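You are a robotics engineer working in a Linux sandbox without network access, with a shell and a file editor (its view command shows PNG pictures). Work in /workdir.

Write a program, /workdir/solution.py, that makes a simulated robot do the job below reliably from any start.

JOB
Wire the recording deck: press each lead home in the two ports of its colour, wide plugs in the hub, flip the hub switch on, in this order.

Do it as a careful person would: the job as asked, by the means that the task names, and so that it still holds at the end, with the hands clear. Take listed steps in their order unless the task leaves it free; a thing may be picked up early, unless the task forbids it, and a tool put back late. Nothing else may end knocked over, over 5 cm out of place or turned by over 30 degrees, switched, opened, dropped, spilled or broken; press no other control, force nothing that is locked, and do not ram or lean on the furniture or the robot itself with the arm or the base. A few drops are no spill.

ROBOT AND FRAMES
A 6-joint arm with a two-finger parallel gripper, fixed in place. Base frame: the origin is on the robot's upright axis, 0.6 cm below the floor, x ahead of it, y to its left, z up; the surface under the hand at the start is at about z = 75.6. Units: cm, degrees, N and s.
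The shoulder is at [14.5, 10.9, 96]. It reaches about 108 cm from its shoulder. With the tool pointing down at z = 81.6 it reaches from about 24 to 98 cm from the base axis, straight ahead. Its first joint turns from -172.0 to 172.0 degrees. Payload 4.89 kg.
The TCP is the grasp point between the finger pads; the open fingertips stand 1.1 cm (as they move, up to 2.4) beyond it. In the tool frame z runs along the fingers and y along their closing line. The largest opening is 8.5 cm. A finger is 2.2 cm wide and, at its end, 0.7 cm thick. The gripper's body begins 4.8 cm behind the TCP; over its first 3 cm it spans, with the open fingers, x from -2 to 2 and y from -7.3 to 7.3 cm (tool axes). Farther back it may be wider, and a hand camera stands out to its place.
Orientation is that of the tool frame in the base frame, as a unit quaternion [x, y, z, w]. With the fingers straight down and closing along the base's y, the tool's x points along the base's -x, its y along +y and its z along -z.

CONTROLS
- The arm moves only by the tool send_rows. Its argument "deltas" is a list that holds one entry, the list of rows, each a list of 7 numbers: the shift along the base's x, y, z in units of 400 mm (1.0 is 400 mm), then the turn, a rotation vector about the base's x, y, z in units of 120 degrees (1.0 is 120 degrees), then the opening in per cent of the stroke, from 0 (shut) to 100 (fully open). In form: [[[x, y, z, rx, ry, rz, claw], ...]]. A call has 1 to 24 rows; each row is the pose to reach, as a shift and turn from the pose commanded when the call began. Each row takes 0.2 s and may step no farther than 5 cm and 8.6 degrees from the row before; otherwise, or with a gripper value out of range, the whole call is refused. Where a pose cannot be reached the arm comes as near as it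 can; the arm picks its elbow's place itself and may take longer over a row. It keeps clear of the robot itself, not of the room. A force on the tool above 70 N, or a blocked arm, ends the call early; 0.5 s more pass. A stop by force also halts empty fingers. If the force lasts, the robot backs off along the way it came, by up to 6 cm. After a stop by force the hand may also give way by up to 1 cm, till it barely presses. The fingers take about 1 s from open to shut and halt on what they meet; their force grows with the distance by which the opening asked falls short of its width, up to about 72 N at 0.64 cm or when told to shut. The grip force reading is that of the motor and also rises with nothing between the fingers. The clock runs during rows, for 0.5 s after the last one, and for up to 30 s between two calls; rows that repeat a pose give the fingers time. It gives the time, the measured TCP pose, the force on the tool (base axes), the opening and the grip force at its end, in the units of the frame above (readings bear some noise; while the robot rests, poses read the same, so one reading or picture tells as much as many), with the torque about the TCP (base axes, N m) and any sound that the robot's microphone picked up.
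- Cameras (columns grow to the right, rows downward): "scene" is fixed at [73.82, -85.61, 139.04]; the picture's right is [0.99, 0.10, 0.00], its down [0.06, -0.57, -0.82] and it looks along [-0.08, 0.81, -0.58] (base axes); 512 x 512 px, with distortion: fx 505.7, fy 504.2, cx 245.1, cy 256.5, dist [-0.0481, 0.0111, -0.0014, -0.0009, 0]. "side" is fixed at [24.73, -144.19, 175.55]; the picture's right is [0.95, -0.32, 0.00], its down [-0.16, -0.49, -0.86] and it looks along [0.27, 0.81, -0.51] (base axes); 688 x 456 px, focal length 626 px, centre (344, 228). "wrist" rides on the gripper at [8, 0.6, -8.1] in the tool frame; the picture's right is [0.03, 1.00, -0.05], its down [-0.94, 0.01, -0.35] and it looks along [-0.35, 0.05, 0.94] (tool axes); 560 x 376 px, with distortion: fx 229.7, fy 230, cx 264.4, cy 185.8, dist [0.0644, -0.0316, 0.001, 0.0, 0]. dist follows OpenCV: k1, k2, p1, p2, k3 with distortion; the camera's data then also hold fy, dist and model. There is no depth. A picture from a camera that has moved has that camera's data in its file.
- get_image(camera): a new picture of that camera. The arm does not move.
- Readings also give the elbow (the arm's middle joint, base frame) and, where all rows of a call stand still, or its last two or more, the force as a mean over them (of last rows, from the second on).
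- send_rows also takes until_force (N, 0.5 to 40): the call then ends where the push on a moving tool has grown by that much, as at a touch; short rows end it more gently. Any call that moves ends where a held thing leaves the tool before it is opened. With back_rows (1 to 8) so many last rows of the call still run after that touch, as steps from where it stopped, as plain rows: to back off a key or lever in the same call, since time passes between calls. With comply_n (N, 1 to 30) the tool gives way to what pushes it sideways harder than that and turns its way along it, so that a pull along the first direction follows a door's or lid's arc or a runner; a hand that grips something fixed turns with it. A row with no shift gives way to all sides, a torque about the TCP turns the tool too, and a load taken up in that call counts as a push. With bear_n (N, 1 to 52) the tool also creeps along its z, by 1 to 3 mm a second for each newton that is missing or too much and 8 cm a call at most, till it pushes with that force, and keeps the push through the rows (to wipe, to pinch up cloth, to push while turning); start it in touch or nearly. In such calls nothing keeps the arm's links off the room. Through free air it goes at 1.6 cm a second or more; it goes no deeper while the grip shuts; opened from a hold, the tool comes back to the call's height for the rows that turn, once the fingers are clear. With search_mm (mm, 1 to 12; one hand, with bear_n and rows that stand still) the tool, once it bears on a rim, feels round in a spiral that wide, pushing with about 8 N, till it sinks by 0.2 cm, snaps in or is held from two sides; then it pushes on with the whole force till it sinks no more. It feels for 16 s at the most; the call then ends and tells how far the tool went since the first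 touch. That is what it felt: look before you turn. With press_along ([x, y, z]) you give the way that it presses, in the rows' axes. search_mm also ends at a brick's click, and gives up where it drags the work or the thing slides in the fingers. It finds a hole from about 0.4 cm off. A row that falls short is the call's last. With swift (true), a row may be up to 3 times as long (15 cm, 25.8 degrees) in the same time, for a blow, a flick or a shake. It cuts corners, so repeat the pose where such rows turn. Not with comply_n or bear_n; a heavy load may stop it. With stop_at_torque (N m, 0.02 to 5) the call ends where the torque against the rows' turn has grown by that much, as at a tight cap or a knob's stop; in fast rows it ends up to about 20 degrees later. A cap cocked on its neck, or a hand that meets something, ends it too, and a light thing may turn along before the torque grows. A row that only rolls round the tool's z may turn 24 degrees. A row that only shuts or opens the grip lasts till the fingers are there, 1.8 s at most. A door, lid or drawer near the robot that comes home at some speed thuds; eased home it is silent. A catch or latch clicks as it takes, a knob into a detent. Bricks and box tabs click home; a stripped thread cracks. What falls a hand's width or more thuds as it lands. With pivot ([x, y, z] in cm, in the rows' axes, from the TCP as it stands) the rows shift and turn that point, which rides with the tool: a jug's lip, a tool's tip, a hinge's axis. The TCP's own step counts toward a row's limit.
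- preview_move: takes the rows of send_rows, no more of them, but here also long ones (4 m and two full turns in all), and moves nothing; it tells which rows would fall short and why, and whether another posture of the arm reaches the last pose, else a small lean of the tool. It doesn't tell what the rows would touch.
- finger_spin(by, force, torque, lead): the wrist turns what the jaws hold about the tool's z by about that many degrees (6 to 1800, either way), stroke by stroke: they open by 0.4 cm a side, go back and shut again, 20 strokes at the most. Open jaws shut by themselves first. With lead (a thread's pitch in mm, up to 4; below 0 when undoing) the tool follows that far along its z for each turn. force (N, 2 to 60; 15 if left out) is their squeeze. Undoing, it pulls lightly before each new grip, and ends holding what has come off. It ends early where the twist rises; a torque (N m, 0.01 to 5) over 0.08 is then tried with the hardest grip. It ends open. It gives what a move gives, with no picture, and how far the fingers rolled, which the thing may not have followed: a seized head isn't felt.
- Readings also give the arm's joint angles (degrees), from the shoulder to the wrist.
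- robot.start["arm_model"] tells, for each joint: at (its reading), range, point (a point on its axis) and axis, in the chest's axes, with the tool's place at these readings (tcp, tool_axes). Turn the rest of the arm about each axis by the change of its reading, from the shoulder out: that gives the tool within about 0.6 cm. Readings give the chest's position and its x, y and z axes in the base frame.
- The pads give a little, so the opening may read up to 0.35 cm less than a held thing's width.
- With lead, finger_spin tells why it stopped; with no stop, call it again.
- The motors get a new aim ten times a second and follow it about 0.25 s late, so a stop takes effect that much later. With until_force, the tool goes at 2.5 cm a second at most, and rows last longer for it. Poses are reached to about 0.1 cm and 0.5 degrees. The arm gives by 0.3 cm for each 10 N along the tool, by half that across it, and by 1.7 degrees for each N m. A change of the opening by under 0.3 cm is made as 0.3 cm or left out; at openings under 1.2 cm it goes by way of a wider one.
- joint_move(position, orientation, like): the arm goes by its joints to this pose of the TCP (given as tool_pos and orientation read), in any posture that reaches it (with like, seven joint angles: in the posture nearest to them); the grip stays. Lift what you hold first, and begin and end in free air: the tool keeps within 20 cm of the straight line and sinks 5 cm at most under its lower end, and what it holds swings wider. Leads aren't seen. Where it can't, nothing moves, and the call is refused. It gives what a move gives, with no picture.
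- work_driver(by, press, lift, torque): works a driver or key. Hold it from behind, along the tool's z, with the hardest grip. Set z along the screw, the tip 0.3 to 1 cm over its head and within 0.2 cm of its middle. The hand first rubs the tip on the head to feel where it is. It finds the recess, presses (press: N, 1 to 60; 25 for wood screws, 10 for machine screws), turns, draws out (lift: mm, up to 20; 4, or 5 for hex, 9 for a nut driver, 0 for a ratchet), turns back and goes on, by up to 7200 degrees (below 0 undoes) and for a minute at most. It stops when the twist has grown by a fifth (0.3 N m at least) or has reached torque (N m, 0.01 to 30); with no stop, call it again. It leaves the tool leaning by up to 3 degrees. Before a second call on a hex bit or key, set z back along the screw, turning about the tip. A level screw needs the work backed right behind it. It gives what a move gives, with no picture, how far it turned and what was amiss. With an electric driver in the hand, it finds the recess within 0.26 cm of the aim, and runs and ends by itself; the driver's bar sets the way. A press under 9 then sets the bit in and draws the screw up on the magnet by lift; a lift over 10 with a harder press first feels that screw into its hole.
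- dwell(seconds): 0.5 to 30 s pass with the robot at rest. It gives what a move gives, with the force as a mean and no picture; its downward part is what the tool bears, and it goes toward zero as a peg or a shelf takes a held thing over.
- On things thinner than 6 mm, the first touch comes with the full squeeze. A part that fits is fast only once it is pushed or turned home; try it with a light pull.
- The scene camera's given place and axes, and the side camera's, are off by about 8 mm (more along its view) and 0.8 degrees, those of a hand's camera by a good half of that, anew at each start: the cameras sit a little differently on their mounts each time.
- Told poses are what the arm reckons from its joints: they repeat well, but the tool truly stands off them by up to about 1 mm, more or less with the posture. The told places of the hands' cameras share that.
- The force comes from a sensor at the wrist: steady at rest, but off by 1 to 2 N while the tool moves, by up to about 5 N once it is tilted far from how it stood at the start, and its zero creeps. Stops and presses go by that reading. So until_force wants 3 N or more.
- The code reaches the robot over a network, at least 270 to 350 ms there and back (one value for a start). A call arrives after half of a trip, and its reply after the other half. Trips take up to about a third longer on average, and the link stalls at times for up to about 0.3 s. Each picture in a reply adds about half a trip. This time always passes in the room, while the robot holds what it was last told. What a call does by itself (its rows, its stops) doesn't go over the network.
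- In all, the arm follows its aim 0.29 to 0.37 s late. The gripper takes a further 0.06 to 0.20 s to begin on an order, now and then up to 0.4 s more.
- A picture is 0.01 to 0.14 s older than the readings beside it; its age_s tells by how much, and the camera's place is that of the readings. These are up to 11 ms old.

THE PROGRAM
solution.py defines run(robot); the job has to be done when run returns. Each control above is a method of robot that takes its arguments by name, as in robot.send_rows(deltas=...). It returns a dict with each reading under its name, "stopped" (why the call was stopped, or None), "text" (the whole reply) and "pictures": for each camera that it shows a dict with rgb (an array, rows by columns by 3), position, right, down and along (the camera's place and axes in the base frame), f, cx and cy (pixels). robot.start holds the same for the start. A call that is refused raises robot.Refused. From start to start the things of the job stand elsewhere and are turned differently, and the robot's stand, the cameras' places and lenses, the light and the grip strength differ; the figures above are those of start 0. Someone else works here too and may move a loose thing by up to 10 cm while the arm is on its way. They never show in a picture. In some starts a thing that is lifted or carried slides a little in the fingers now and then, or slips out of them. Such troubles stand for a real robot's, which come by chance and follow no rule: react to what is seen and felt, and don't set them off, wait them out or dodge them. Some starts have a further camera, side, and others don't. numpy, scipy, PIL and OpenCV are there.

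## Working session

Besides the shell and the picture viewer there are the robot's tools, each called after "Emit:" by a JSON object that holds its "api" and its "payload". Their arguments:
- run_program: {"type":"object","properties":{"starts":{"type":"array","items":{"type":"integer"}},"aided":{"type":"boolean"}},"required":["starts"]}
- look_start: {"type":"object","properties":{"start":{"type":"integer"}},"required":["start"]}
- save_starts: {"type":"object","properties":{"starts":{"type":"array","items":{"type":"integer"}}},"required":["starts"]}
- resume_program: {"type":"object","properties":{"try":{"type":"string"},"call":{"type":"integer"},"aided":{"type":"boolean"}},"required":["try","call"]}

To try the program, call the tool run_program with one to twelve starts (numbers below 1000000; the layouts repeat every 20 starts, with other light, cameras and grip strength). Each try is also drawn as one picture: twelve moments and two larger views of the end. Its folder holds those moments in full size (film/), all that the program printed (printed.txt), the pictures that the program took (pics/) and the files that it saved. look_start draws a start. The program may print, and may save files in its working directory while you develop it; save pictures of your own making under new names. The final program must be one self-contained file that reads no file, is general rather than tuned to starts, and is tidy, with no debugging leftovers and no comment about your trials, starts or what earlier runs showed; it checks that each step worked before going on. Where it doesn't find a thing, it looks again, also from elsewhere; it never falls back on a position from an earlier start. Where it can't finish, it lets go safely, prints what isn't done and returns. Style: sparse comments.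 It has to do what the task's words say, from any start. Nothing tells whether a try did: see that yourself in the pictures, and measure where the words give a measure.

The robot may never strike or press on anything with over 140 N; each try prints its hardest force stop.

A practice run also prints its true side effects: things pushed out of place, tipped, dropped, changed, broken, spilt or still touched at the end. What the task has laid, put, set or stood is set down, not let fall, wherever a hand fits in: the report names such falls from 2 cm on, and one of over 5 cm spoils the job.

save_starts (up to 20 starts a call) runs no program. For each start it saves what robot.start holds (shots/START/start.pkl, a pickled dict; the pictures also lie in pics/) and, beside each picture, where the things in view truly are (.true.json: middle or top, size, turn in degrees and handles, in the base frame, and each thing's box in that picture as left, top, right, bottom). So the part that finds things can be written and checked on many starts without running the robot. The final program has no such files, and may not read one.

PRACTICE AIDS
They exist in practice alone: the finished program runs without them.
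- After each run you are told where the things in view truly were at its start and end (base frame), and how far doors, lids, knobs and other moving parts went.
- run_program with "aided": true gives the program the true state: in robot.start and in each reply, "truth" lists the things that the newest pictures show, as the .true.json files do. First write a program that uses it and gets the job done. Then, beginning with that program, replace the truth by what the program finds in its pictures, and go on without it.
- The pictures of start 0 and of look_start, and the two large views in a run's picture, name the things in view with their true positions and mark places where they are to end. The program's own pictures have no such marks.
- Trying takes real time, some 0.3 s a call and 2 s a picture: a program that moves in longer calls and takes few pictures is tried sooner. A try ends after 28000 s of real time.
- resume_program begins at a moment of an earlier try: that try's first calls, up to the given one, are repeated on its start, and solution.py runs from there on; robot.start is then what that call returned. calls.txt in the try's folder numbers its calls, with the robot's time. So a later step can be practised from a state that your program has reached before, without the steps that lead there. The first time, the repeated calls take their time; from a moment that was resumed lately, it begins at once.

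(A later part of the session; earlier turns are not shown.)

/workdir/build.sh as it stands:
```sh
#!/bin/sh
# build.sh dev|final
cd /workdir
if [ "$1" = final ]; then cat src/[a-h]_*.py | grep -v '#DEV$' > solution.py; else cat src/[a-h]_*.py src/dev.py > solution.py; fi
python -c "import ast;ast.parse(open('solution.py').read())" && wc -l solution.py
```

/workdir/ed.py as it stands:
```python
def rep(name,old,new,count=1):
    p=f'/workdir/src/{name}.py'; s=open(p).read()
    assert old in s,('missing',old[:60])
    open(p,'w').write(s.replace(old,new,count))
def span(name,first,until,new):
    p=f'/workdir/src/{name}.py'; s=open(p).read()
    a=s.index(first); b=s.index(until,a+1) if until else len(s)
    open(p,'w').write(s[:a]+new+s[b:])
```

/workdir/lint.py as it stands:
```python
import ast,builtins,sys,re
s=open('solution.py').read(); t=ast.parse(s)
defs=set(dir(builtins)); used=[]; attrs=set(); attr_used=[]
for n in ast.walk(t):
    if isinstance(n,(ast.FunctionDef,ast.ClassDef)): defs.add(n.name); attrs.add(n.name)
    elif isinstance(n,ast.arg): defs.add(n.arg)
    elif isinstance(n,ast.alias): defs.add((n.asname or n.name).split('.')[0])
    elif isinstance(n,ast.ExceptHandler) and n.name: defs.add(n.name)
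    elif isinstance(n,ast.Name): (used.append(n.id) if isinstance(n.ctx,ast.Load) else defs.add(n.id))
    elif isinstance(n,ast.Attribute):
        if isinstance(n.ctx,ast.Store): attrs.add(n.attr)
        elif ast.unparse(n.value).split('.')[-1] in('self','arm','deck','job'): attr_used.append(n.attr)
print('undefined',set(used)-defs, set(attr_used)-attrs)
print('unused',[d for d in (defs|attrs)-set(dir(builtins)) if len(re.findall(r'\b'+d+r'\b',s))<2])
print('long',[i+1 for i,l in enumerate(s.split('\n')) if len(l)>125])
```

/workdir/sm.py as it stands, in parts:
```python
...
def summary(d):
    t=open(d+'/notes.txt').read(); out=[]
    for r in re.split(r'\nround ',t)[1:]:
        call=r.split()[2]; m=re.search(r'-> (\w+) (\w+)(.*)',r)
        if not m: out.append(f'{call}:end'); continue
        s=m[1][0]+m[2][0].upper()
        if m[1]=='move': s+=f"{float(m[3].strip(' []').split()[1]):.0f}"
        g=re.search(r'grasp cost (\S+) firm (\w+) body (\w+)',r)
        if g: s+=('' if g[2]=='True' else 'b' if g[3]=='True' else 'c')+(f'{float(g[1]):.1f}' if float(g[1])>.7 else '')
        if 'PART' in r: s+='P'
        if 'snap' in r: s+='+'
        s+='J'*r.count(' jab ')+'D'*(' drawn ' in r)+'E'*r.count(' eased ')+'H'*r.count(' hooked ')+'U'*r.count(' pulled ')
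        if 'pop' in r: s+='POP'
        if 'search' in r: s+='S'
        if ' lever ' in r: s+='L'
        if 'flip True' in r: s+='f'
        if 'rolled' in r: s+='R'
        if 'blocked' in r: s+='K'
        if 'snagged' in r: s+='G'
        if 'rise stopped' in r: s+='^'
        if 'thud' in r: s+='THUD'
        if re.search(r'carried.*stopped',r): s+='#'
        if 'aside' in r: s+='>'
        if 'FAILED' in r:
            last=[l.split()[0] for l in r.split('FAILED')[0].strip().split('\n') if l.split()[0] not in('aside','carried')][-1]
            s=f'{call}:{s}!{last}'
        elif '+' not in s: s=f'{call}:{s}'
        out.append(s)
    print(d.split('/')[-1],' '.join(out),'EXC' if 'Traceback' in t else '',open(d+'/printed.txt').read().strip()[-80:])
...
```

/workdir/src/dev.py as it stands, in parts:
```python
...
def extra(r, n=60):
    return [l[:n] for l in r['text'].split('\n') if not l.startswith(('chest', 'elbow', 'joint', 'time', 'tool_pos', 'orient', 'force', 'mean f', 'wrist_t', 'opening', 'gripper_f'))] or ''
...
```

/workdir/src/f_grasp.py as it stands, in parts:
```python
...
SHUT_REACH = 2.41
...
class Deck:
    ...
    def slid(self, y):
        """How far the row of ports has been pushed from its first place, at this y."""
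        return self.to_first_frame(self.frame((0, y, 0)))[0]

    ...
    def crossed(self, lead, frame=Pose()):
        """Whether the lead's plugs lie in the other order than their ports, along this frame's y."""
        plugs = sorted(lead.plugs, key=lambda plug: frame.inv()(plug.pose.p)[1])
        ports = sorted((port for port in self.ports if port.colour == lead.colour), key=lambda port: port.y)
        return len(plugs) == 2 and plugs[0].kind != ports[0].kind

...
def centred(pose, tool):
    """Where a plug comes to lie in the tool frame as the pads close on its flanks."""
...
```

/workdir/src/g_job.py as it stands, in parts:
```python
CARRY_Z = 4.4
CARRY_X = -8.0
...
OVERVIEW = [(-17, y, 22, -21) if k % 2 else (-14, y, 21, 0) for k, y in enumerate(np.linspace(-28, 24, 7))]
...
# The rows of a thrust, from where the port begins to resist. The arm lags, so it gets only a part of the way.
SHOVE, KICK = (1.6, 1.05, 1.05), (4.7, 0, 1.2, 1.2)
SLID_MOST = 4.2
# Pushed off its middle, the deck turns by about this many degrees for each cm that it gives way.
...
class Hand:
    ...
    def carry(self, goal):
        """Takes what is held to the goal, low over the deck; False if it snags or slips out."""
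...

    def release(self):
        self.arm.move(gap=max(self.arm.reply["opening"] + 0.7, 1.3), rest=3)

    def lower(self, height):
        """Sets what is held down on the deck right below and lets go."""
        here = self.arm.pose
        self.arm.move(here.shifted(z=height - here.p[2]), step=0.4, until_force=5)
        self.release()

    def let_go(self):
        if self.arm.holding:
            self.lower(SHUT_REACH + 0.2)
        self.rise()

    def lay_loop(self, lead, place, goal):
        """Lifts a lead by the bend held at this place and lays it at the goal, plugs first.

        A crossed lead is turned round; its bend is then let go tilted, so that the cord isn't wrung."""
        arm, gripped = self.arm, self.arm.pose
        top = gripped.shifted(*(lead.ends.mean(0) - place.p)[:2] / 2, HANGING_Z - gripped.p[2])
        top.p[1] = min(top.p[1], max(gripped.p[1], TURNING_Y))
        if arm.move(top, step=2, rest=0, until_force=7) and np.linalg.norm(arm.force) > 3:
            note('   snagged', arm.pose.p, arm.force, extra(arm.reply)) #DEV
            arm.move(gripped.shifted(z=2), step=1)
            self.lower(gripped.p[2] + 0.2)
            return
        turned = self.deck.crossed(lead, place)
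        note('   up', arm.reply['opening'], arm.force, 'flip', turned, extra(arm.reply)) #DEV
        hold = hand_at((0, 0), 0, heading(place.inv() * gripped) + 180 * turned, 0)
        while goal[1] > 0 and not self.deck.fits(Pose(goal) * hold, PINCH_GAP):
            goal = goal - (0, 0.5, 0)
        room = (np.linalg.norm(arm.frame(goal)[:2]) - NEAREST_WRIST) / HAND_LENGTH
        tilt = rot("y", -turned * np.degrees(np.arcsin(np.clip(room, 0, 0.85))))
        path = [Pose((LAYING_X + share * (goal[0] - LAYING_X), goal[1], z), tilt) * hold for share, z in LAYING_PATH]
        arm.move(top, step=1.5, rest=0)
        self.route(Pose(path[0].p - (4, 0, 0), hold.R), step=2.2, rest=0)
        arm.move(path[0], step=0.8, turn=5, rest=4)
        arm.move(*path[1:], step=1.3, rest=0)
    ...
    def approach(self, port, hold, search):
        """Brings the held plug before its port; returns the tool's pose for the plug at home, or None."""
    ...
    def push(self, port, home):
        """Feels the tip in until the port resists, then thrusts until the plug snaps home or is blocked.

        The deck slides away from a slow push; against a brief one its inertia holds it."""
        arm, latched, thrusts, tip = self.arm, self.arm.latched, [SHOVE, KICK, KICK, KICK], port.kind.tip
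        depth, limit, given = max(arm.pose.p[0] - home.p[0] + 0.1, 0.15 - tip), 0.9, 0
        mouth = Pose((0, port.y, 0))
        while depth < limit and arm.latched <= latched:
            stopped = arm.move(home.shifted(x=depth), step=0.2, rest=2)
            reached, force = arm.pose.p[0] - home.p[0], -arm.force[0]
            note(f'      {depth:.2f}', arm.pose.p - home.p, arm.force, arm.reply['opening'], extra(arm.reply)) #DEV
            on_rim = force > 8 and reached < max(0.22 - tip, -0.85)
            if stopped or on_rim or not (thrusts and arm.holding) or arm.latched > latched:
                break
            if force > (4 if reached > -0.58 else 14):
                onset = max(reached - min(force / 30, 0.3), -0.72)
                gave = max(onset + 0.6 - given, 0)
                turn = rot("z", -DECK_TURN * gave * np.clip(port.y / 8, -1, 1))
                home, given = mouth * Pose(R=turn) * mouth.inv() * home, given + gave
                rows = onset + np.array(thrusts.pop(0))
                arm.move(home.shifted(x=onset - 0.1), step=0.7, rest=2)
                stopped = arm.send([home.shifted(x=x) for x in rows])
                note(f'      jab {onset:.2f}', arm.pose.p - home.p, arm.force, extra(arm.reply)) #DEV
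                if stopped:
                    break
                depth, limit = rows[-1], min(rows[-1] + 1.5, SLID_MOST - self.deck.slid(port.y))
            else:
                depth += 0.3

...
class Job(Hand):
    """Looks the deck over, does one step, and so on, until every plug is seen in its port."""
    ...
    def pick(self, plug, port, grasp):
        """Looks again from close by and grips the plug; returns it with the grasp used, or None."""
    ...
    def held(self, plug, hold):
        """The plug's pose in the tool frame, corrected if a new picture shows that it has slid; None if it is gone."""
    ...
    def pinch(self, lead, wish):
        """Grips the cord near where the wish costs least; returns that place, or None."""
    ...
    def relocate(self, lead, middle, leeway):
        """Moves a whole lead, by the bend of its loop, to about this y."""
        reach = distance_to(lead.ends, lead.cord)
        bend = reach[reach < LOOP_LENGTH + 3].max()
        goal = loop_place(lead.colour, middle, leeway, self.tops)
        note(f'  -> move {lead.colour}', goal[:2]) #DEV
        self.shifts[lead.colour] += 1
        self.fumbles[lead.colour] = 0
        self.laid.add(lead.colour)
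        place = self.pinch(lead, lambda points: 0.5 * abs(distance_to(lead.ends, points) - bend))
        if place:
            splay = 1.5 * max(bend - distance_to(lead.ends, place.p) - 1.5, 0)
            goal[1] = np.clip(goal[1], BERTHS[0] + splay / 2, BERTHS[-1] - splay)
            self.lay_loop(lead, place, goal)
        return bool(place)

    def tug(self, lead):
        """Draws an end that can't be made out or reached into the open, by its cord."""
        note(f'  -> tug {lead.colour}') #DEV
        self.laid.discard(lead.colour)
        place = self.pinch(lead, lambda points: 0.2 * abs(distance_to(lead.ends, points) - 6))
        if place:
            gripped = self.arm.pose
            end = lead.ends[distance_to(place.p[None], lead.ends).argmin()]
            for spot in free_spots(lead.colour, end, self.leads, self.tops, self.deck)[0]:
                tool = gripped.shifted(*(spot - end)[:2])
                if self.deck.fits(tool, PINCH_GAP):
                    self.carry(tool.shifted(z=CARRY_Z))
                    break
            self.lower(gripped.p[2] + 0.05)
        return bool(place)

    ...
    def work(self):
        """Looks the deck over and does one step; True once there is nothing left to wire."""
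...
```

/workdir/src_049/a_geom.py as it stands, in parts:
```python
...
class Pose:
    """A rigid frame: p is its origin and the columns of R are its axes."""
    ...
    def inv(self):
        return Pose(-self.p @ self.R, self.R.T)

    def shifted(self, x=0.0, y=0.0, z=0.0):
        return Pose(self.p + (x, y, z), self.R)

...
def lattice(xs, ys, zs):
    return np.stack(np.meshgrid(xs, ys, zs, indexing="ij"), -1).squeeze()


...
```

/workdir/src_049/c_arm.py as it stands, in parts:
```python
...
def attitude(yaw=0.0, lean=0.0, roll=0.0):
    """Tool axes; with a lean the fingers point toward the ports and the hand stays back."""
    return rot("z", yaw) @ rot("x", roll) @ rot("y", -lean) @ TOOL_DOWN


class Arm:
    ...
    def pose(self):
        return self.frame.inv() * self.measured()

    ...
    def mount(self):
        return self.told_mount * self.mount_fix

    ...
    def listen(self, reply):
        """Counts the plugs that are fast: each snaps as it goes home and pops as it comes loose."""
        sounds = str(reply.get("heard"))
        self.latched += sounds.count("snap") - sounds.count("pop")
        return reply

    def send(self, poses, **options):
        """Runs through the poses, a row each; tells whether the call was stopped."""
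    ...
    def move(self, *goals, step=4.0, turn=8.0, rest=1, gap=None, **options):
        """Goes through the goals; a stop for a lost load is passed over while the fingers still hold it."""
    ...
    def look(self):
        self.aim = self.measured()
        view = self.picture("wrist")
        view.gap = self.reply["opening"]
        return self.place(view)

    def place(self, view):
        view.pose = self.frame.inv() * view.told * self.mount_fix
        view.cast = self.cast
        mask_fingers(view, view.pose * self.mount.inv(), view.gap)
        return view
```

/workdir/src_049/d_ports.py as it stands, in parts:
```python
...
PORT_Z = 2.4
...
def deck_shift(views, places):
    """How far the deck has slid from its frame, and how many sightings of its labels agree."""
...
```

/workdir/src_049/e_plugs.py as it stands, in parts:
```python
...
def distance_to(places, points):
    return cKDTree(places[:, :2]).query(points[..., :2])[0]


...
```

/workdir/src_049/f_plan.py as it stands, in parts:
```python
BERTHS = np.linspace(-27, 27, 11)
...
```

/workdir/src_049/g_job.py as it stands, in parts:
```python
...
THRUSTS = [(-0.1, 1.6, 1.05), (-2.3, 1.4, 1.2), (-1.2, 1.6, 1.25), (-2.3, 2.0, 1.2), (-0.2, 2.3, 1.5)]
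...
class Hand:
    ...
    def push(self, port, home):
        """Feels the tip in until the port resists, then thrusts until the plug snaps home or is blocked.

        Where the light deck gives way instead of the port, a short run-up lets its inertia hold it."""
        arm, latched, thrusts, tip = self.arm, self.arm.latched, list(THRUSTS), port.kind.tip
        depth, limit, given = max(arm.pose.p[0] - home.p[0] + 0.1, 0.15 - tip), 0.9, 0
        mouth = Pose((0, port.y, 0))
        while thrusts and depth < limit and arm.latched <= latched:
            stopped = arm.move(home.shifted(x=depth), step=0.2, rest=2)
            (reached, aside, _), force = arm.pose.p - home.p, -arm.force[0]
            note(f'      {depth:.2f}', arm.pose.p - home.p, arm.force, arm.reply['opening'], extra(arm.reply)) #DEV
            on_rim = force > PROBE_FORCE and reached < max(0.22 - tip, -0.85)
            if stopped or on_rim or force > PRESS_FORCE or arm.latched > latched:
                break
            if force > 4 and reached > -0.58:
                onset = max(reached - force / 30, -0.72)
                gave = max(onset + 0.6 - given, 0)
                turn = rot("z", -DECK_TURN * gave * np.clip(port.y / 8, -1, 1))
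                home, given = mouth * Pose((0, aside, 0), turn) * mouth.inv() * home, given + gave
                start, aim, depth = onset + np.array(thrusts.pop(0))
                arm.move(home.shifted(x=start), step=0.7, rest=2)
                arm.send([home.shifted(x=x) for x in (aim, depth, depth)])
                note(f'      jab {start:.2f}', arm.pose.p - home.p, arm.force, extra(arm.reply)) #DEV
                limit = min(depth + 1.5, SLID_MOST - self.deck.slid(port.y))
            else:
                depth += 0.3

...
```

```bash
cd /workdir; for r in 054_start47 055_start42; do grep -v '^   [wnr][A-Z](\|seat \|shift' runs/$r/notes.txt | cut -c1-150; done
```

```text
frame [78.32  7.57 75.62] 3.4 [ 7.83  0.52 -7.17] b-27.19 o-20.49 w-14.50 w-8.49 o-5.10 b-1.70 r1.70 y5.10 g8.50 g14.49 y20.99 r27.48
round 0 call 14 t 1356 seated 6 latched 6 slid 0.0 0.0 room -0.0
  -> slide deck 4.0 [0. 0. 0.] [-0.  -1.6 -0. ]
   shut 6.6 75.3 
   drawn [-0.  -0.2 -0.1] [ 0.41 34.94  3.12] 6.6 
   drawn [-0.   -1.77 -0.07] [ 2.87 31.64  0.07] 6.6 
   drawn [-0.02 -1.85 -0.08] [ 1.88 24.84  0.46] 6.6 
round 1 call 37 t 1402 seated 6 latched 6 slid -0.4 0.3 room 1.6
  plan 0.0 B[-30,-21]2 R[-2,2]2 Y[14,19]2
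   wide [-8.72 15.12  0.45] 13 score 0.92 grasp 0.2 cost 0.3
   narrow [-8.32 17.99  0.45] 15 score 0.88 grasp 0.1 cost 0.1
  -> narrow yellow to 21.0
   close [ 0.01  0.   -0.  ] 0 0.86
   grasp cost 0.05 firm True body True gap 2.14 [-0.45  0.1   0.22] skew -0 lean 8 z 0.45 true [-0.05 -0.06  0.03] 179 tilt 90
   landed [-0.    0.05  0.19] ['stopped in row 6: the force on the tool changed by as much a']
   shut 1.27 74.7 
   carried [ 0.77 -1.41  0.8 ] 1.27 
   held [-0.05  0.02 -0.  ] pitch 0.2 score 0.69 kept 0.69 true [-0.01 -0.07  0.12] -179 tilt 90
      -0.65 [-0.7  -0.03 -0.08] [-1.28 -0.16 -0.4 ] 1.27 
      -0.35 [-0.51 -0.01 -0.1 ] [-5.14 -0.71 -0.83] 1.27 
      jab -0.68 [ 0.08 -0.02 -0.07] [-7.58 -1.65  2.2 ] ['heard: snap']
   TESTKICK [1.14 0.04 0.03] [-0.12 -0.39  0.4 ] ['heard: pop']
   pulled [-1.8  -0.01 -0.  ] [ 1.16 -0.7   0.71] 
   aside [-8.  22.5] 1
   carried [ 0.59 -0.16  1.3 ] 1.27 
   FAILED
round 2 call 78 t 1482 seated 6 latched 6 slid -0.3 3.3 room 1.3
  -> slide deck 8.5 [-0.27  1.5   3.27] [-1.48 -0.27 -0.  ]
   shut 6.6 74.8 
   drawn [-1.26  0.14 -0.02] [28.62  6.57  0.02] 6.6 
   drawn [-2.11  0.12 -0.02] [25.76 12.51  0.03] 6.6 
   drawn [-2.26  0.07 -0.02] [20.16 16.25 -0.42] 6.63 
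round 3 call 101 t 1527 seated 6 latched 6 slid -0.7 -0.0 room 1.4
  plan 0.0 B[-30,-21]2 R[-2,1]2 Y[18,23]2
   wide [-10.38  18.48   0.45] -12 score 0.91 grasp 0.2 cost 0.4
   narrow [-9.72 22.17  0.45] 1 score 0.91 grasp 0.0 cost 2.0
  -> wide yellow to 5.1
   close [-0.    0.01 -0.  ] 0 0.86
   grasp cost 0.22 firm True body True gap 2.74 [-0.45  0.    0.22] skew 0 lean 8 z 0.45 true [ 0.19 -0.02  0.03] 180 tilt 90
   landed [0.1  0.04 0.01] 
   shut 1.67 74.4 
   carried [ 0.25 -0.9   1.25] 1.67 
   held [ 0.02  0.03 -0.01] pitch 0.6 score 0.77 kept 0.76 true [ 0.19 -0.07  0.06] -180 tilt 90
      -0.85 [-0.89 -0.03 -0.07] [-0.21 -0.55  2.19] 1.67 
      -0.55 [-0.7  -0.   -0.06] [-4.36 -1.48  2.  ] 1.67 
      -0.25 [-0.59  0.03 -0.04] [-10.2    0.31   3.24] 1.67 
      0.05 [-0.39  0.02 -0.03] [-13.81  -0.43   4.06] 1.67 
      jab -0.69 [ 0.07  0.04 -0.08] [-9.62 -0.14  2.1 ] ['heard: snap']
   TESTKICK [ 1.18 -0.02 -0.05] [ 1.05 -1.05  1.  ] ['heard: pop']
   pulled [-1.76 -0.04 -0.04] [ 0.45 -1.17  1.33] 
   aside [-13.25  15.  ] 1
   carried [ 0.38 -1.5   1.59] 1.67 
   FAILED
round 4 call 144 t 1616 seated 6 latched 6 slid 0.1 3.0 room 1.3
  -> slide deck 8.5 [0.14 1.58 3.02] [-1.57 -0.3  -0.  ]
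   shut 6.6 74.2 
   drawn [-1.15  0.13 -0.09] [28.83  5.43  1.21] 6.6 
   drawn [-2.09  0.09 -0.07] [26.97 12.55 -0.17] 6.6 
   drawn [-2.26  0.05 -0.04] [18.92 16.32 -2.19] 6.6 
round 5 call 167 t 1661 seated 6 latched 6 slid -0.6 -0.1 room 1.4
  plan 0.0 B[-30,-22]2 R[-2,1]2 Y[13,21]2
   wide [-15.14  13.77   0.45] -15 score 0.89 grasp 0.1 cost 0.7
   narrow [-12.99  19.88   0.45] 7 score 0.87 grasp 0.1 cost 0.6
  -> move yellow [-23.5  24.5]
   pinch 0.3 [-30.5  25.3] [-30.29  23.6    0.  ] 7 97
   landed [ 0.03 -0.08  0.01] ['stopped in row 3: the force on the tool changed by as much a']
   shut 0.12 75.0 
   eased 0.31 6.1 
   up 0.19 [-0.04 -0.7   2.  ] flip False ['stopped in row 2: the held thing left the tool; the commande']
   laid [-0.05 -0.02 -0.02] 0.19 111.7 
round 6 call 200 t 1736 seated 6 latched 6 slid -0.6 -0.1 room 1.4
  plan 0.0 B[-30,-22]2 R[-2,1]2 Y[13,21]2
   wide [-15.07  13.73   0.45] -12 score 0.88 grasp 0.0 cost 0.6
   narrow [-12.93  19.77   0.45] 11 score 0.88 grasp 0.1 cost 0.6
  -> wide yellow to 5.1
   close [ 0.01 -0.01  0.  ] 0 0.87
   grasp cost 0.00 firm True body True gap 2.74 [-0.45  0.    0.22] skew 0 lean 8 z 0.45 true [0.2  0.01 0.13] -180 tilt 89
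   landed [ 0.04 -0.02  0.01] 
   shut 1.67 74.7 
   carried [ 0.06 -0.21  1.15] 1.67 
   held [-0.04  0.03 -0.01] pitch 0.4 score 0.76 kept 0.75 true [ 0.22 -0.04  0.08] 180 tilt 91
      -0.85 [-0.87  0.08 -0.04] [-0.55 -1.47  0.14] 1.67 
      -0.55 [-0.69  0.05 -0.03] [-4.27 -0.95 -1.51] 1.67 
      -0.25 [-0.5   0.01 -0.03] [-10.17  -1.84  -0.37] 1.67 
      jab -0.72 [ 0.08  0.01 -0.04] [-11.3   -1.62   1.8 ] ['heard: snap']
   TESTKICK [ 1.18 -0.01 -0.02] [ 0.04 -1.2   1.  ] ['heard: pop']
   pulled [-1.81  0.02  0.03] [-0.07 -0.34  1.11] 
   aside [-6.5  18.75] 1
   carried [ 0.33 -1.92  1.68] 1.67 
   FAILED
frame [85.01 -7.75 75.75] -8.7 [ 8.01  0.43 -8.46] b-27.20 o-20.51 w-14.51 w-8.50 o-5.10 b-1.71 r1.70 y5.10 g8.51 g14.50 y21.00 r27.50
round 0 call 14 t 830 seated 3 latched 3 slid 0.0 0.0 room -0.0
  -> slide deck 4.0 [0. 0. 0.] [-0.  -1.6  0. ]
   shut 6.6 45.0 
   drawn [ 0.05 -1.35 -0.02] [-1.14  8.66  1.51] 6.6 
   drawn [ 0.01 -1.64 -0.07] [-0.31  8.44  0.75] 6.6 
   drawn [-0.09 -1.67 -0.1 ] [0.15 5.69 0.35] 6.6 
round 1 call 37 t 876 seated 3 latched 3 slid -0.3 0.1 room 1.7
  plan 5.2 B[-30,-21]2 O[-33,-22]2 R[-11,3]2 W[-17,-8]2 Y[5,26]1
   narrow [-7.55 24.87  0.45] 56 score 0.86 grasp 0.0 cost 0.0
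  -> narrow yellow to 21.0
   close [0.02 0.02 0.  ] 0 0.88
   grasp cost 0.00 firm True body True gap 2.34 [-0.45  0.    0.22] skew 0 lean 8 z 0.45 true [-0.12 -0.01 -0.02] 180 tilt 90
   landed [0.03 0.   0.01] 
   shut 1.29 44.6 
   carried [-0.26  0.79  0.04] 1.32 
   held [-0.   -0.02  0.  ] pitch -0.5 score 0.63 kept 0.64 true [-0.14 -0.03 -0.02] -179 tilt 90
      -0.65 [-0.72 -0.03 -0.03] [-1.24  0.38 -1.09] 1.29 
      -0.35 [-0.53 -0.01 -0.  ] [-5.    0.34 -1.29] 1.29 
      jab -0.69 [ 0.38 -0.01 -0.02] [-1.07  2.26  0.2 ] 
      0.36 [ 0.38 -0.01 -0.02] [-0.98  2.45 -0.17] 1.29 
      0.66 [ 0.44 -0.01 -0.  ] [-7.33  1.28 -0.87] 1.29 
      jab 0.19 [ 1.2   0.   -0.02] [-5.55  0.53 -1.3 ] ['heard: snap']
round 2 call 74 t 947 seated 4 latched 4 slid -0.2 1.4 room 1.7
  plan 5.1 B[-30,-21]2 O[-33,-22]2 R[-11,3]2 W[-17,-8]2>-27
  -> move white [-25.5 -22.5]
   pinch 0.2 [-24.7 -16.3] [-24.66 -15.59   0.  ] 1 91
   landed [-0.04  0.01  0.03] ['stopped in row 3: the force on the tool changed by as much a']
   shut 0.26 44.6 
   eased 0.33 7.0 
   up 0.33 [-0.29  0.46 -0.2 ] flip False 
   laid [-0.01  0.06  0.03] 0.33 109.2 
round 3 call 107 t 1030 seated 4 latched 4 slid -0.2 1.4 room 1.7
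  plan 3.6 B[-30,-21]2 O[-33,-22]2 R[-11,3]2 W[-26,-17]2
   narrow [-2.94 -0.94  0.45] 49 score 0.79 grasp 3.0 cost 3.7
   wide [-3.86  1.4   0.45] 36 score 0.77 grasp 3.0 cost 3.3
  -> move red [-25.5   7. ]
   pinch 0.1 [-19.  -10.5] [-18.75 -10.39   0.  ] 31 -59
   landed [ 0.05 -0.    0.  ] ['stopped in row 6: the force on the tool changed by as much a']
   shut 0.23 44.7 
   eased 0.33 6.1 
   up 0.33 [ 0.03  0.41 -0.4 ] flip True 
   laid [-0.02 -0.01  0.  ] 0.33 139.2 
round 4 call 136 t 1112 seated 4 latched 4 slid -0.2 1.4 room 1.7
  plan 3.6 B[-30,-21]2 O[-33,-22]2 R[2,12]2 W[-26,-17]2
   narrow [ -6.96 -25.8    0.45] 5 score 0.72 grasp 0.0 cost 4.4
   wide [ -7.59 -17.82   0.45] -5 score 0.70 grasp 0.0 cost 0.1
  -> wide white to -8.5
   close [-0.04 -0.03  0.  ] 0 0.86
   grasp cost 0.00 firm True body True gap 2.74 [-0.45  0.    0.22] skew 0 lean 8 z 0.45 true [-0.08 -0.    0.  ] 0 tilt 90
   landed [ 0.03 -0.01  0.03] 
   shut 1.68 44.9 
   carried [-0.41 -0.01  0.2 ] 1.68 
   held [ 0.02 -0.03  0.  ] pitch 0.1 score 0.29 kept 0.28 true [-0.13  0.07  0.01] -1 tilt 90
      -0.85 [-0.84 -0.01 -0.06] [-1.44  0.07 -0.84] 1.68 
      -0.55 [-0.65  0.02 -0.06] [-4.96  0.32  0.44] 1.68 
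      -0.25 [-0.46  0.   -0.04] [-8.66 -0.29  1.9 ] 1.68 
      jab -0.72 [ 0.37  0.02 -0.06] [ 1.1   1.22 -0.4 ] 
      0.33 [ 0.37  0.02 -0.06] [ 1.09  1.44 -0.52] 1.68 
      0.63 [ 0.38  0.03 -0.04] [-7.97  1.08  1.21] 1.68 
      jab 0.11 [ 1.32  0.05 -0.03] [-0.64  0.19 -0.3 ] 
      1.31 [ 1.32  0.04 -0.03] [-0.72  0.23 -0.21] 1.68 
      1.61 [ 1.61  0.03 -0.04] [-0.8   0.41  0.06] 1.68 
      1.91 [ 1.9   0.01 -0.03] [-0.79  0.18  0.31] 1.68 
      2.21 [ 2.18  0.   -0.07] [-2.34  0.08 -1.52] 1.68 
      2.51 [ 2.38  0.04 -0.07] [-6.33  0.1   0.77] 1.68 
      jab 2.17 [ 3.39  0.07 -0.05] [-0.72  0.58  0.2 ] 
      3.37 [ 3.39  0.06 -0.05] [-0.85  0.53  0.13] 1.68 
      3.67 [ 3.69  0.03 -0.03] [-1.03  0.39  0.01] 1.68 
   pulled [-1.77  0.06 -0.01] [-0.1   0.3   0.19] 
   aside [ -8.  -13.5] 1
   carried [-0.32  0.69  0.37] 1.68 
   FAILED
round 5 call 188 t 1218 seated 4 latched 4 slid 6.0 3.7 room 1.9
  -> slide deck -3.1 [6.04 4.85 3.67] [-4.84  0.37  0.  ]
   shut 6.6 44.8 
   drawn [-4.79  0.12  0.  ] [ 6.12 -0.52  0.6 ] 6.6 
   drawn [-5.07  0.2  -0.03] [ 4.63 -2.36  0.44] 6.6 
   drawn [-5.14  0.2  -0.05] [-1.46 -1.88  1.17] 6.6 
round 6 call 211 t 1266 seated 4 latched 4 slid -0.2 -0.1 room 1.6
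  plan 4.5 B[-30,-20]2 O[-32,-21]2 R[2,12]2 W[-27,-12]2
   narrow [-11.9  -26.02   0.45] -27 score 0.82 grasp 0.0 cost 2.2
   wide [-11.92 -12.37   0.45] 6 score 0.68 grasp 0.0 cost 0.5
  -> wide white to -8.5
   close [-0.   -0.02  0.  ] 0 0.85
   grasp cost 0.00 firm True body True gap 2.74 [-0.45  0.    0.22] skew -0 lean 8 z 0.45 true [-0.12  0.07 -0.  ] -0 tilt 90
   landed [0.04 0.02 0.03] 
   shut 1.68 45.0 
   carried [-0.71 -0.11  0.12] 1.68 
   held [ 0.07 -0.02  0.  ] pitch 0.0 score 0.26 kept 0.24 true [-0.17  0.07  0.05] -1 tilt 90
      -0.85 [-0.79  0.03 -0.02] [-1.29  0.06  0.17] 1.68 
      -0.55 [-0.64  0.01 -0.01] [-4.22  0.43  0.1 ] 1.68 
      -0.25 [-0.42  0.05  0.01] [-8.39 -0.04  0.73] 1.68 
      jab -0.69 [ 0.39  0.03 -0.01] [-2.15  0.18  0.3 ] ['heard: snap']
```

```bash
cd /workdir && python - <<'E'
from ed import *
rep('g_job','SHOVE, KICK = (1.6, 1.05, 1.05), (4.7, 0, 1.2, 1.2)','THRUSTS = [(1.6, 1.05, 1.05), (3.2, 1.6, 2, 2), (4.7, 1.8, 2.7, 2.7)]')
rep('g_job','[SHOVE, KICK, KICK, KICK]','list(THRUSTS)')
E
cat > src/x21.py <<'E'
def _tr(arm):
    r = arm.listen(arm.robot.get_image(camera='wrist'))
    return {q['name']: (np.array(q['centre']), q.get('tilt'), q.get('yaw')) for q in r['truth'] if 'plug' in q['name']}
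def wire2(self, plug, port, grasp):
    global note
    arm, deck = self.arm, self.deck
    plug, grasp = self.pick(plug, port, grasp)
    hold = centred(plug.pose, arm.pose); own = f'{port.kind.name} {port.colour} plug'
    waiting = Pose((CARRY_X, min(port.y, 25), CARRY_Z)) * hold.inv()
    self.carry(waiting); latched = arm.latched
    places = lattice(0, [p.y for p in deck.ports], PORT_Z)
    def rel():
        T = _tr(arm)
        try:
            g, w = T['narrow green plug'][0], T['wide yellow plug'][0]; u = (g - w) / np.linalg.norm(g - w); d = T[own][0] - g
            return f"plug {d @ np.cross(u, (0, 0, 1)):.2f} {d @ u - 6.5:.2f} {d[2]:.2f} yaw {T[own][2] - T['narrow green plug'][2]} green {arm.frame.inv()(g) - (-1.3, 14.5, 2.4)}"
        except KeyError: return '?'
    old = note
    def note(*a):
        old(*a)
        if 'jab' in a[0]: old('            ', rel())
    def relocalise():
        views = []
        arm.move(arm.pose.shifted(x=-3), step=1, rest=0)
        for *place, lean in OVERVIEW[:2:-1]:
            arm.move(Pose(place, attitude(0, lean)) * Pose(-arm.mount.p), step=3, rest=2); views.append(arm.look())
        for k in range(2):
            shift, n = deck_shift([arm.place(v) for v in views], places)
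            deck.frame = arm.frame = arm.frame * shift
            if k == 0: note('   deck', shift((0, port.y, 0)) - (0, port.y, 0), round(shift.yaw, 1), n, 'slid', round(deck.slid(port.y), 1))
        arm.move(waiting, step=2, rest=2)
    for t in TRIALS:
        THRUSTS[:] = t; note('TRIAL', t)
        hold = self.held(plug, hold); home = self.approach(port, hold, False)
        self.push(port, home)
        arm.move(arm.pose, rest=2)
        if arm.latched > latched:
            arm.move(home.shifted(-deck.slid(port.y) - 1), step=0.3, rest=2); note('   drawn', arm.pose.p - home.p, arm.force, extra(arm.reply))
            for k in range(3):
                o = arm.pose
                if arm.latched > latched: arm.send([o.shifted(3 + k), o.shifted(-6 - 2 * k), o.shifted(1), o.shifted(-1.5), o.shifted(-1.5)], swift=True); note('   yank', arm.pose.p - home.p, arm.force, extra(arm.reply))
                if arm.latched > latched: arm.move(o, step=0.3)
            if arm.latched > latched: raise SystemError
        relocalise()
        if deck.slid(port.y) > 8: break
    raise SystemError
Job.wire = wire2
SLID_MOST = 12
S = (1.6, 1.05, 1.05); P1 = (3.2, 1.6, 2, 2); P2 = (4.7, 1.8, 2.7, 2.7); P3 = (2.4, 1.3, 1.5, 1.5)
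TRIALS = [[S, P1, P2], [P3, P1, P2], [P1, P2], [S, P3, P2], [S, P1, P2], [S, P2]]
def experiment(job):
    job.work(); job.work()
E
python mkres.py x21 6 049_start42:357
```

```text
1967 solution.py
```

Emit:
{"api": "resume_program", "payload": {"try": "049_start42", "call": 356, "aided": true}}

```text
start 42: the program ran to its end; ended at 1205 s after 201 calls; force stops 0; side effects: rd yellow b is still touched; picture: runs/056_start42/film.png
truly, at the start (base frame, cm): red lead middle [72.7, -12.0, 76.0]; wide red plug middle [82.3, -5.8, 76.2], turned -57.0 degrees; narrow red plug middle [81.9, -8.4, 76.2], turned -44.0 degrees; yellow lead middle [75.0, 17.0, 76.0]; wide yellow plug middle [85.8, 20.1, 76.2], turned -81.0 degrees; narrow yellow plug middle [85.7, 15.7, 76.2], turned -93.0 degrees; green lead middle [67.8, -31.7, 76.0]; wide green plug middle [78.8, -28.3, 76.2], turned -68.0 degrees; narrow green plug middle [78.1, -36.6, 76.2], turned -103.0 degrees; white lead middle [69.7, 0.0, 76.0]; wide white plug middle [80.4, -2.1, 76.2], turned -110.0 degrees; narrow white plug middle [79.8, -4.0, 76.2], turned -99.0 degrees; orange lead middle [66.3, -20.9, 76.0]; round orange plug middle [79.7, -21.2, 76.3], turned -106.0 degrees; round orange plug middle [72.2, -25.8, 76.3], turned -69.0 degrees; blue lead middle [72.9, 6.0, 76.0]
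truly, at the end (base frame, cm): red lead middle [72.1, -13.6, 76.0]; wide red plug middle [81.3, -7.4, 76.2], turned -62.0 degrees; narrow red plug middle [82.4, -10.6, 76.2], turned -55.0 degrees; yellow lead middle [73.1, 4.4, 77.4]; wide yellow plug middle [84.7, -4.3, 78.1], turned 79.0 degrees; narrow yellow plug middle [81.0, 12.6, 80.0], turned 79.0 degrees; green lead middle [75.2, 3.3, 77.1]; wide green plug middle [85.3, -0.9, 78.1], turned 79.0 degrees; narrow green plug middle [86.3, 5.0, 78.1], turned 79.0 degrees; white lead middle [65.9, -20.5, 76.1]; wide white plug middle [76.8, -16.4, 76.2], turned -86.0 degrees; narrow white plug middle [76.5, -24.6, 76.2], turned -95.0 degrees; orange lead middle [61.3, -33.2, 76.1]; round orange plug middle [73.7, -30.7, 76.3], turned -104.0 degrees; round orange plug middle [70.1, -38.7, 76.3], turned -77.0 degrees; blue lead middle [64.2, -32.0, 76.0]
EXC
```

```bash
cd /workdir; for r in 056_start42; do grep -v '^   [wnr][A-Z](\|seat \|shift' runs/$r/notes.txt | cut -c1-150; done
```

```text
frame [85.01 -7.75 75.75] -8.7 [ 8.01  0.43 -8.46] b-27.20 o-20.51 w-14.51 w-8.50 o-5.10 b-1.71 r1.70 y5.10 g8.51 g14.50 y21.00 r27.50
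round 0 call 14 t 830 seated 3 latched 3 slid 0.0 0.0 room -0.0
  -> slide deck 4.0 [0. 0. 0.] [-0.  -1.6  0. ]
   shut 6.6 44.8 
   drawn [ 0.07 -1.41 -0.04] [-0.47  9.13  1.15] 6.6 
   drawn [-0.02 -1.61 -0.08] [0.4  8.7  1.22] 6.6 
   drawn [-0.05 -1.73 -0.11] [-0.56  6.54  0.69] 6.6 
round 1 call 37 t 876 seated 3 latched 3 slid -0.3 0.1 room 1.7
  plan 5.1 B[-30,-21]2 O[-33,-22]2 R[-11,3]2 W[-17,-8]2 Y[5,26]1
   narrow [-7.52 24.93  0.45] 56 score 0.86 grasp 0.0 cost 0.0
  -> narrow yellow to 21.0
   close [0.03 0.03 0.  ] 0 0.86
   grasp cost 0.00 firm True body True gap 2.34 [-0.45  0.    0.22] skew 0 lean 8 z 0.45 true [-0.11 -0.01 -0.02] 180 tilt 90
   landed [-0.05  0.   -0.02] 
   shut 1.29 44.4 
   carried [-0.19  0.79  0.14] 1.32 
TRIAL [(1.6, 1.05, 1.05), (3.2, 1.6, 2, 2), (4.7, 1.8, 2.7, 2.7)]
   held [-0.06 -0.01 -0.  ] pitch 0.3 score 0.65 kept 0.65 true [-0.13  0.03 -0.07] -180 tilt 90
      -0.65 [-0.66  0.02 -0.06] [-1.27  0.26 -1.24] 1.29 
      -0.35 [-0.48  0.02 -0.05] [-5.76  1.05  0.79] 1.29 
      jab -0.67 [ 0.46  0.06 -0.06] [-0.32  0.76 -0.5 ] 
             plug -0.23 -0.05 0.00 yaw 1.0 green [ 0.54  0.12 -0.06]
      0.38 [ 0.46  0.06 -0.06] [ 0.43  0.84 -0.42] 1.29 
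      0.68 [ 0.48  0.07 -0.03] [-7.01  0.33 -0.63] 1.29 
      jab 0.25 [ 2.4  -0.02 -0.07] [ 2.54 -1.31 -2.5 ] ['heard: snap']
             plug 0.13 -0.07 0.00 yaw 2.0 green [ 1.97  0.05 -0.06]
   drawn [-0.81  0.01 -0.08] [ 6.17  1.58 -2.46] 
   yank [-2.1   0.05 -0.08] [ 5.41  0.97 -1.2 ] 
   yank [-2.5   0.07 -0.07] [-0.13  0.79  0.3 ] ['heard: pop']
   deck [0.62 0.11 0.  ] -0.8 8 slid 0.7
TRIAL [(2.4, 1.3, 1.5, 1.5), (3.2, 1.6, 2, 2), (4.7, 1.8, 2.7, 2.7)]
   held [-0.03  0.   -0.  ] pitch 0.1 score 0.63 kept 0.63 true [-0.12  0.01 -0.04] 180 tilt 91
      -0.65 [-0.69  0.01 -0.07] [-1.92 -0.07 -1.04] 1.29 
      -0.35 [-0.51  0.04 -0.07] [-6.74  0.74 -1.5 ] 1.29 
      jab -0.72 [ 0.83  0.02 -0.08] [ 2.2   0.79 -2.9 ] 
             plug -0.38 -0.06 0.00 yaw 1.0 green [ 1.01  0.07 -0.06]
      0.78 [ 0.83  0.02 -0.08] [ 2.09  0.64 -2.78] 1.29 
      1.08 [ 0.87  0.03 -0.06] [-6.77 -0.34 -1.23] 1.29 
      jab 0.64 [ 2.62  0.04 -0.06] [-1.94  0.06 -3.  ] 
             plug -0.55 -0.06 0.00 yaw 3.0 green [ 2.72  0.17 -0.06]
      2.64 [ 2.62  0.04 -0.06] [-1.99  0.22 -3.12] 1.29 
      2.94 [ 2.82  0.06 -0.07] [-6.45  0.6  -2.68] 1.29 
      jab 2.60 [ 5.16  0.05 -0.01] [-4.83 -0.24  0.5 ] ['heard: snap']
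             plug 0.16 -0.05 0.00 yaw 3.0 green [ 4.33  0.25 -0.06]
   drawn [-1.46  0.05 -0.03] [ 6.46  1.91 -1.5 ] 
   yank [-2.95  0.04 -0.05] [0.08 0.12 0.3 ] ['heard: pop']
   deck [-1.18  0.04  0.  ] 1.0 4 slid -0.5
TRIAL [(3.2, 1.6, 2, 2), (4.7, 1.8, 2.7, 2.7)]
   held [ 0.04 -0.02  0.  ] pitch -1.0 score 0.61 kept 0.58 true [-0.16  0.02 -0.01] -180 tilt 91
      -0.65 [-0.69 -0.02 -0.02] [-1.32  0.01  0.81] 1.29 
      -0.35 [-0.48  0.02 -0.01] [-7.04 -0.05  0.55] 1.29 
      jab -0.71 [ 1.37 -0.04 -0.02] [ 2.55 -0.1   0.  ] ['heard: snap']
             plug 0.02 -0.10 0.00 yaw 1.0 green [ 1.07  0.06 -0.06]
   drawn [-0.29 -0.05 -0.04] [ 6.48  1.31 -1.37] 
   yank [-1.78 -0.05 -0.02] [-0.01  0.71  0.1 ] ['heard: pop']
   deck [-0.24 -0.09  0.  ] 0.3 7 slid -0.7
TRIAL [(1.6, 1.05, 1.05), (2.4, 1.3, 1.5, 1.5), (4.7, 1.8, 2.7, 2.7)]
   held [-0.08  0.   -0.01] pitch 0.2 score 0.64 kept 0.64 true [-0.08 -0.04 -0.08] 180 tilt 92
      -0.65 [-0.7  -0.03 -0.05] [-1.16  0.81 -1.58] 1.29 
      -0.35 [-0.55 -0.03 -0.04] [-4.85  0.54 -2.09] 1.29 
      jab -0.71 [ 0.31  0.   -0.03] [-2.   -0.81 -0.3 ] 
             plug -0.26 -0.07 0.00 yaw 0.0 green [ 0.39  0.01 -0.06]
      0.34 [ 0.31  0.   -0.03] [-2.19 -1.33 -0.57] 1.29 
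      0.64 [ 0.44 -0.01 -0.04] [-7.52 -0.29  0.36] 1.29 
      jab 0.19 [ 1.79 -0.02 -0.06] [ 4.81  0.94 -3.2 ] ['heard: snap']
             plug -0.15 -0.12 0.00 yaw 2.0 green [ 1.59  0.1  -0.06]
   drawn [-0.14 -0.02 -0.04] [ 5.9   1.46 -3.36] 
   yank [-1.62 -0.02 -0.07] [0.02 0.51 0.3 ] ['heard: pop']
   deck [-0.04 -0.13  0.  ] 0.0 6 slid -0.8
TRIAL [(1.6, 1.05, 1.05), (3.2, 1.6, 2, 2), (4.7, 1.8, 2.7, 2.7)]
   held [ 0.05  0.   -0.  ] pitch 0.1 score 0.63 kept 0.61 true [-0.2   0.06 -0.05] 180 tilt 92
      -0.65 [-0.69 -0.02 -0.07] [-1.37  0.67 -1.53] 1.29 
      -0.35 [-0.49  0.02 -0.05] [-5.4  0.1 -1.8] 1.29 
      jab -0.67 [ 0.48  0.01 -0.08] [ 2.09  1.53 -3.3 ] 
             plug -0.43 -0.09 0.00 yaw 2.0 green [ 0.64  0.07 -0.06]
      0.38 [ 0.48  0.01 -0.08] [ 2.    1.71 -3.26] 1.29 
      0.68 [ 0.52  0.02 -0.05] [-7.43  0.14 -1.27] 1.29 
      jab 0.27 [ 2.38  0.03 -0.06] [ 1.93  0.6  -1.3 ] ['heard: snap']
             plug 0.05 -0.09 0.00 yaw 1.0 green [ 1.94  0.17 -0.06]
   drawn [-0.01  0.03 -0.07] [ 5.82  1.67 -2.79] 
   yank [-1.47  0.   -0.03] [-0.2   0.68 -0.1 ] ['heard: pop']
   deck [-0.   -0.08  0.  ] -0.1 6 slid -0.8
TRIAL [(1.6, 1.05, 1.05), (4.7, 1.8, 2.7, 2.7)]
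   held [-0.01 -0.    0.  ] pitch -1.0 score 0.59 kept 0.58 true [-0.02  0.01 -0.1 ] 179 tilt 93
      -0.65 [-0.67 -0.02 -0.  ] [-3.18 -0.37  0.89] 1.29 
      -0.35 [-0.51  0.02 -0.  ] [-7.72  0.04  0.94] 1.29 
      jab -0.72 [ 0.41  0.03 -0.01] [-1.15  2.86 -0.6 ] 
             plug -0.36 0.03 -0.10 yaw 1.0 green [ 0.66  0.06 -0.06]
      0.33 [ 0.41  0.03 -0.01] [-1.09  2.93 -0.5 ] 1.29 
      0.63 [0.45 0.04 0.01] [-8.18  0.86  1.27] 1.29 
      jab 0.18 [ 2.73  0.08 -0.  ] [-5.4  1.6  1.1] ['heard: snap']
             plug -0.03 -0.09 0.00 yaw 3.0 green [ 2.36  0.22 -0.06]
   drawn [ 0.04  0.04 -0.02] [ 6.03  1.8  -1.36] 
   yank [-1.24  0.11 -0.03] [ 5.5   1.75 -1.3 ] 
   yank [-1.64  0.12 -0.01] [-0.47  0.43 -0.  ] ['heard: pop']
   deck [1.87 0.07 0.  ] -2.2 10 slid 1.1
Traceback (most recent call last):
  File "solution.py", line 1964, in run
    try: _run(robot)
         ~~~~^^^^^^^
  File "solution.py", line 1982, in _run
    register(job); experiment(job)
                   ~~~~~~~~~~^^^^^
  File "solution.py", line 2034, in experiment
    job.work(); job.work()
                ~~~~~~~~^^
  File "solution.py", line 1767, in work
    self.step()
    ~~~~~~~~~^^
  File "solution.py", line 1739, in step
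    done = self.advance(lead, any(touch(lead, other) > 0.5 for other in leads if other is not lead))
  File "solution.py", line 1726, in advance
    if self.wire(plug, port, grasp):
       ~~~~~~~~~^^^^^^^^^^^^^^^^^^^
  File "solution.py", line 2028, in wire2
    raise SystemError
SystemError
```

```bash
cd /workdir && python - <<'E'
from ed import *
rep('g_job','SLID_MOST = 4.2','SLID_MOST = 5.5')
rep('g_job','''        """Lifts a lead by the bend held at this place and lays it at the goal, plugs first.
''','''        """Lifts a lead by the bend held at this place and lays it at the goal, plugs first; True if it came up.
''')
rep('g_job','''            self.lower(gripped.p[2] + 0.2)
            return
        turned = self.deck.crossed(lead, place)
        note('   up', arm.reply['opening'], arm.force, 'flip', turned, extra(arm.reply)) #DEV
''','''            self.lower(gripped.p[2] + 0.2)
        note('   up', arm.reply['opening'], arm.force, 'flip', self.deck.crossed(lead, place), extra(arm.reply)) #DEV
        if not arm.holding:
            return False
        turned = self.deck.crossed(lead, place)
''')
rep('g_job','''            self.lower(SHUT_REACH + 0.2)

    def approach''','''            self.lower(SHUT_REACH + 0.2)
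        return True

    def approach''')
span('g_job','''        self.laid.add(lead.colour)
        place = self.pinch''','    def tug(','''        self.laid.add(lead.colour)
        place = self.pinch(lead, lambda points: 0.5 * abs(distance_to(lead.ends, points) - bend))
        if not place:
            return False
        splay = 1.5 * max(bend - distance_to(lead.ends, place.p) - 1.5, 0)
        goal[1] = np.clip(goal[1], BERTHS[0] + splay / 2, BERTHS[-1] - splay)
        return self.lay_loop(lead, place, goal)

''')
rep('g_job','''    def release(self):''','''    def release(self):''')
E
sed -i "s/+'E'\*r.count(' eased ')//" sm.py
./build.sh dev && python lint.py; sed -n '/def rise/,/def look_from/p' src/g_job.py
```

```text
1969 solution.py
undefined set() set()
unused ['tell', 'leverage', '__mul__', '__getattr__', '__call__']
long [406, 1184, 1535, 1584, 1673, 1753, 1893, 1904, 1918, 1925, 1928, 1931, 1947, 1950, 1955]
    def rise(self):
        """Takes the empty hand up, opening on the way, and sheds cords that cling in or round the fingers."""
        arm, here = self.arm, self.arm.pose
        if not self.deck.fits(here, arm.gap, WALL_Y - 0.5):
            here = Pose(here.p, rot("x", WALL_ROLL) @ here.R)
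        for gap in (None, 3, 6) if here.p[2] < TRAVEL_Z - 1 else ():
            if gap:
                arm.move(here.shifted(z=0.5), step=0.5, rest=4, gap=gap, until_force=6)
            clear = here.shifted(z=max(CLEAR_Z - here.p[2], 0))
            if not (arm.move(clear, step=1, rest=0, until_force=8)
                    or arm.move(here.shifted(z=TRAVEL_Z - here.p[2]), step=1, rest=0, until_force=8,
                                gap=max(arm.gap, 4.5 * self.deck.fits(clear, 4.5, WALL_Y + 0.5)))):
                if np.linalg.norm(arm.force[:2]) > 2.5:
                    note('   hooked', arm.force) #DEV
                    arm.move(arm.pose.shifted(z=12), step=1, gap=1.3, until_force=12)
                break
            note('   rise stopped', self.arm.force, extra(self.arm.reply)) #DEV

    def look_from(self, stations):
```

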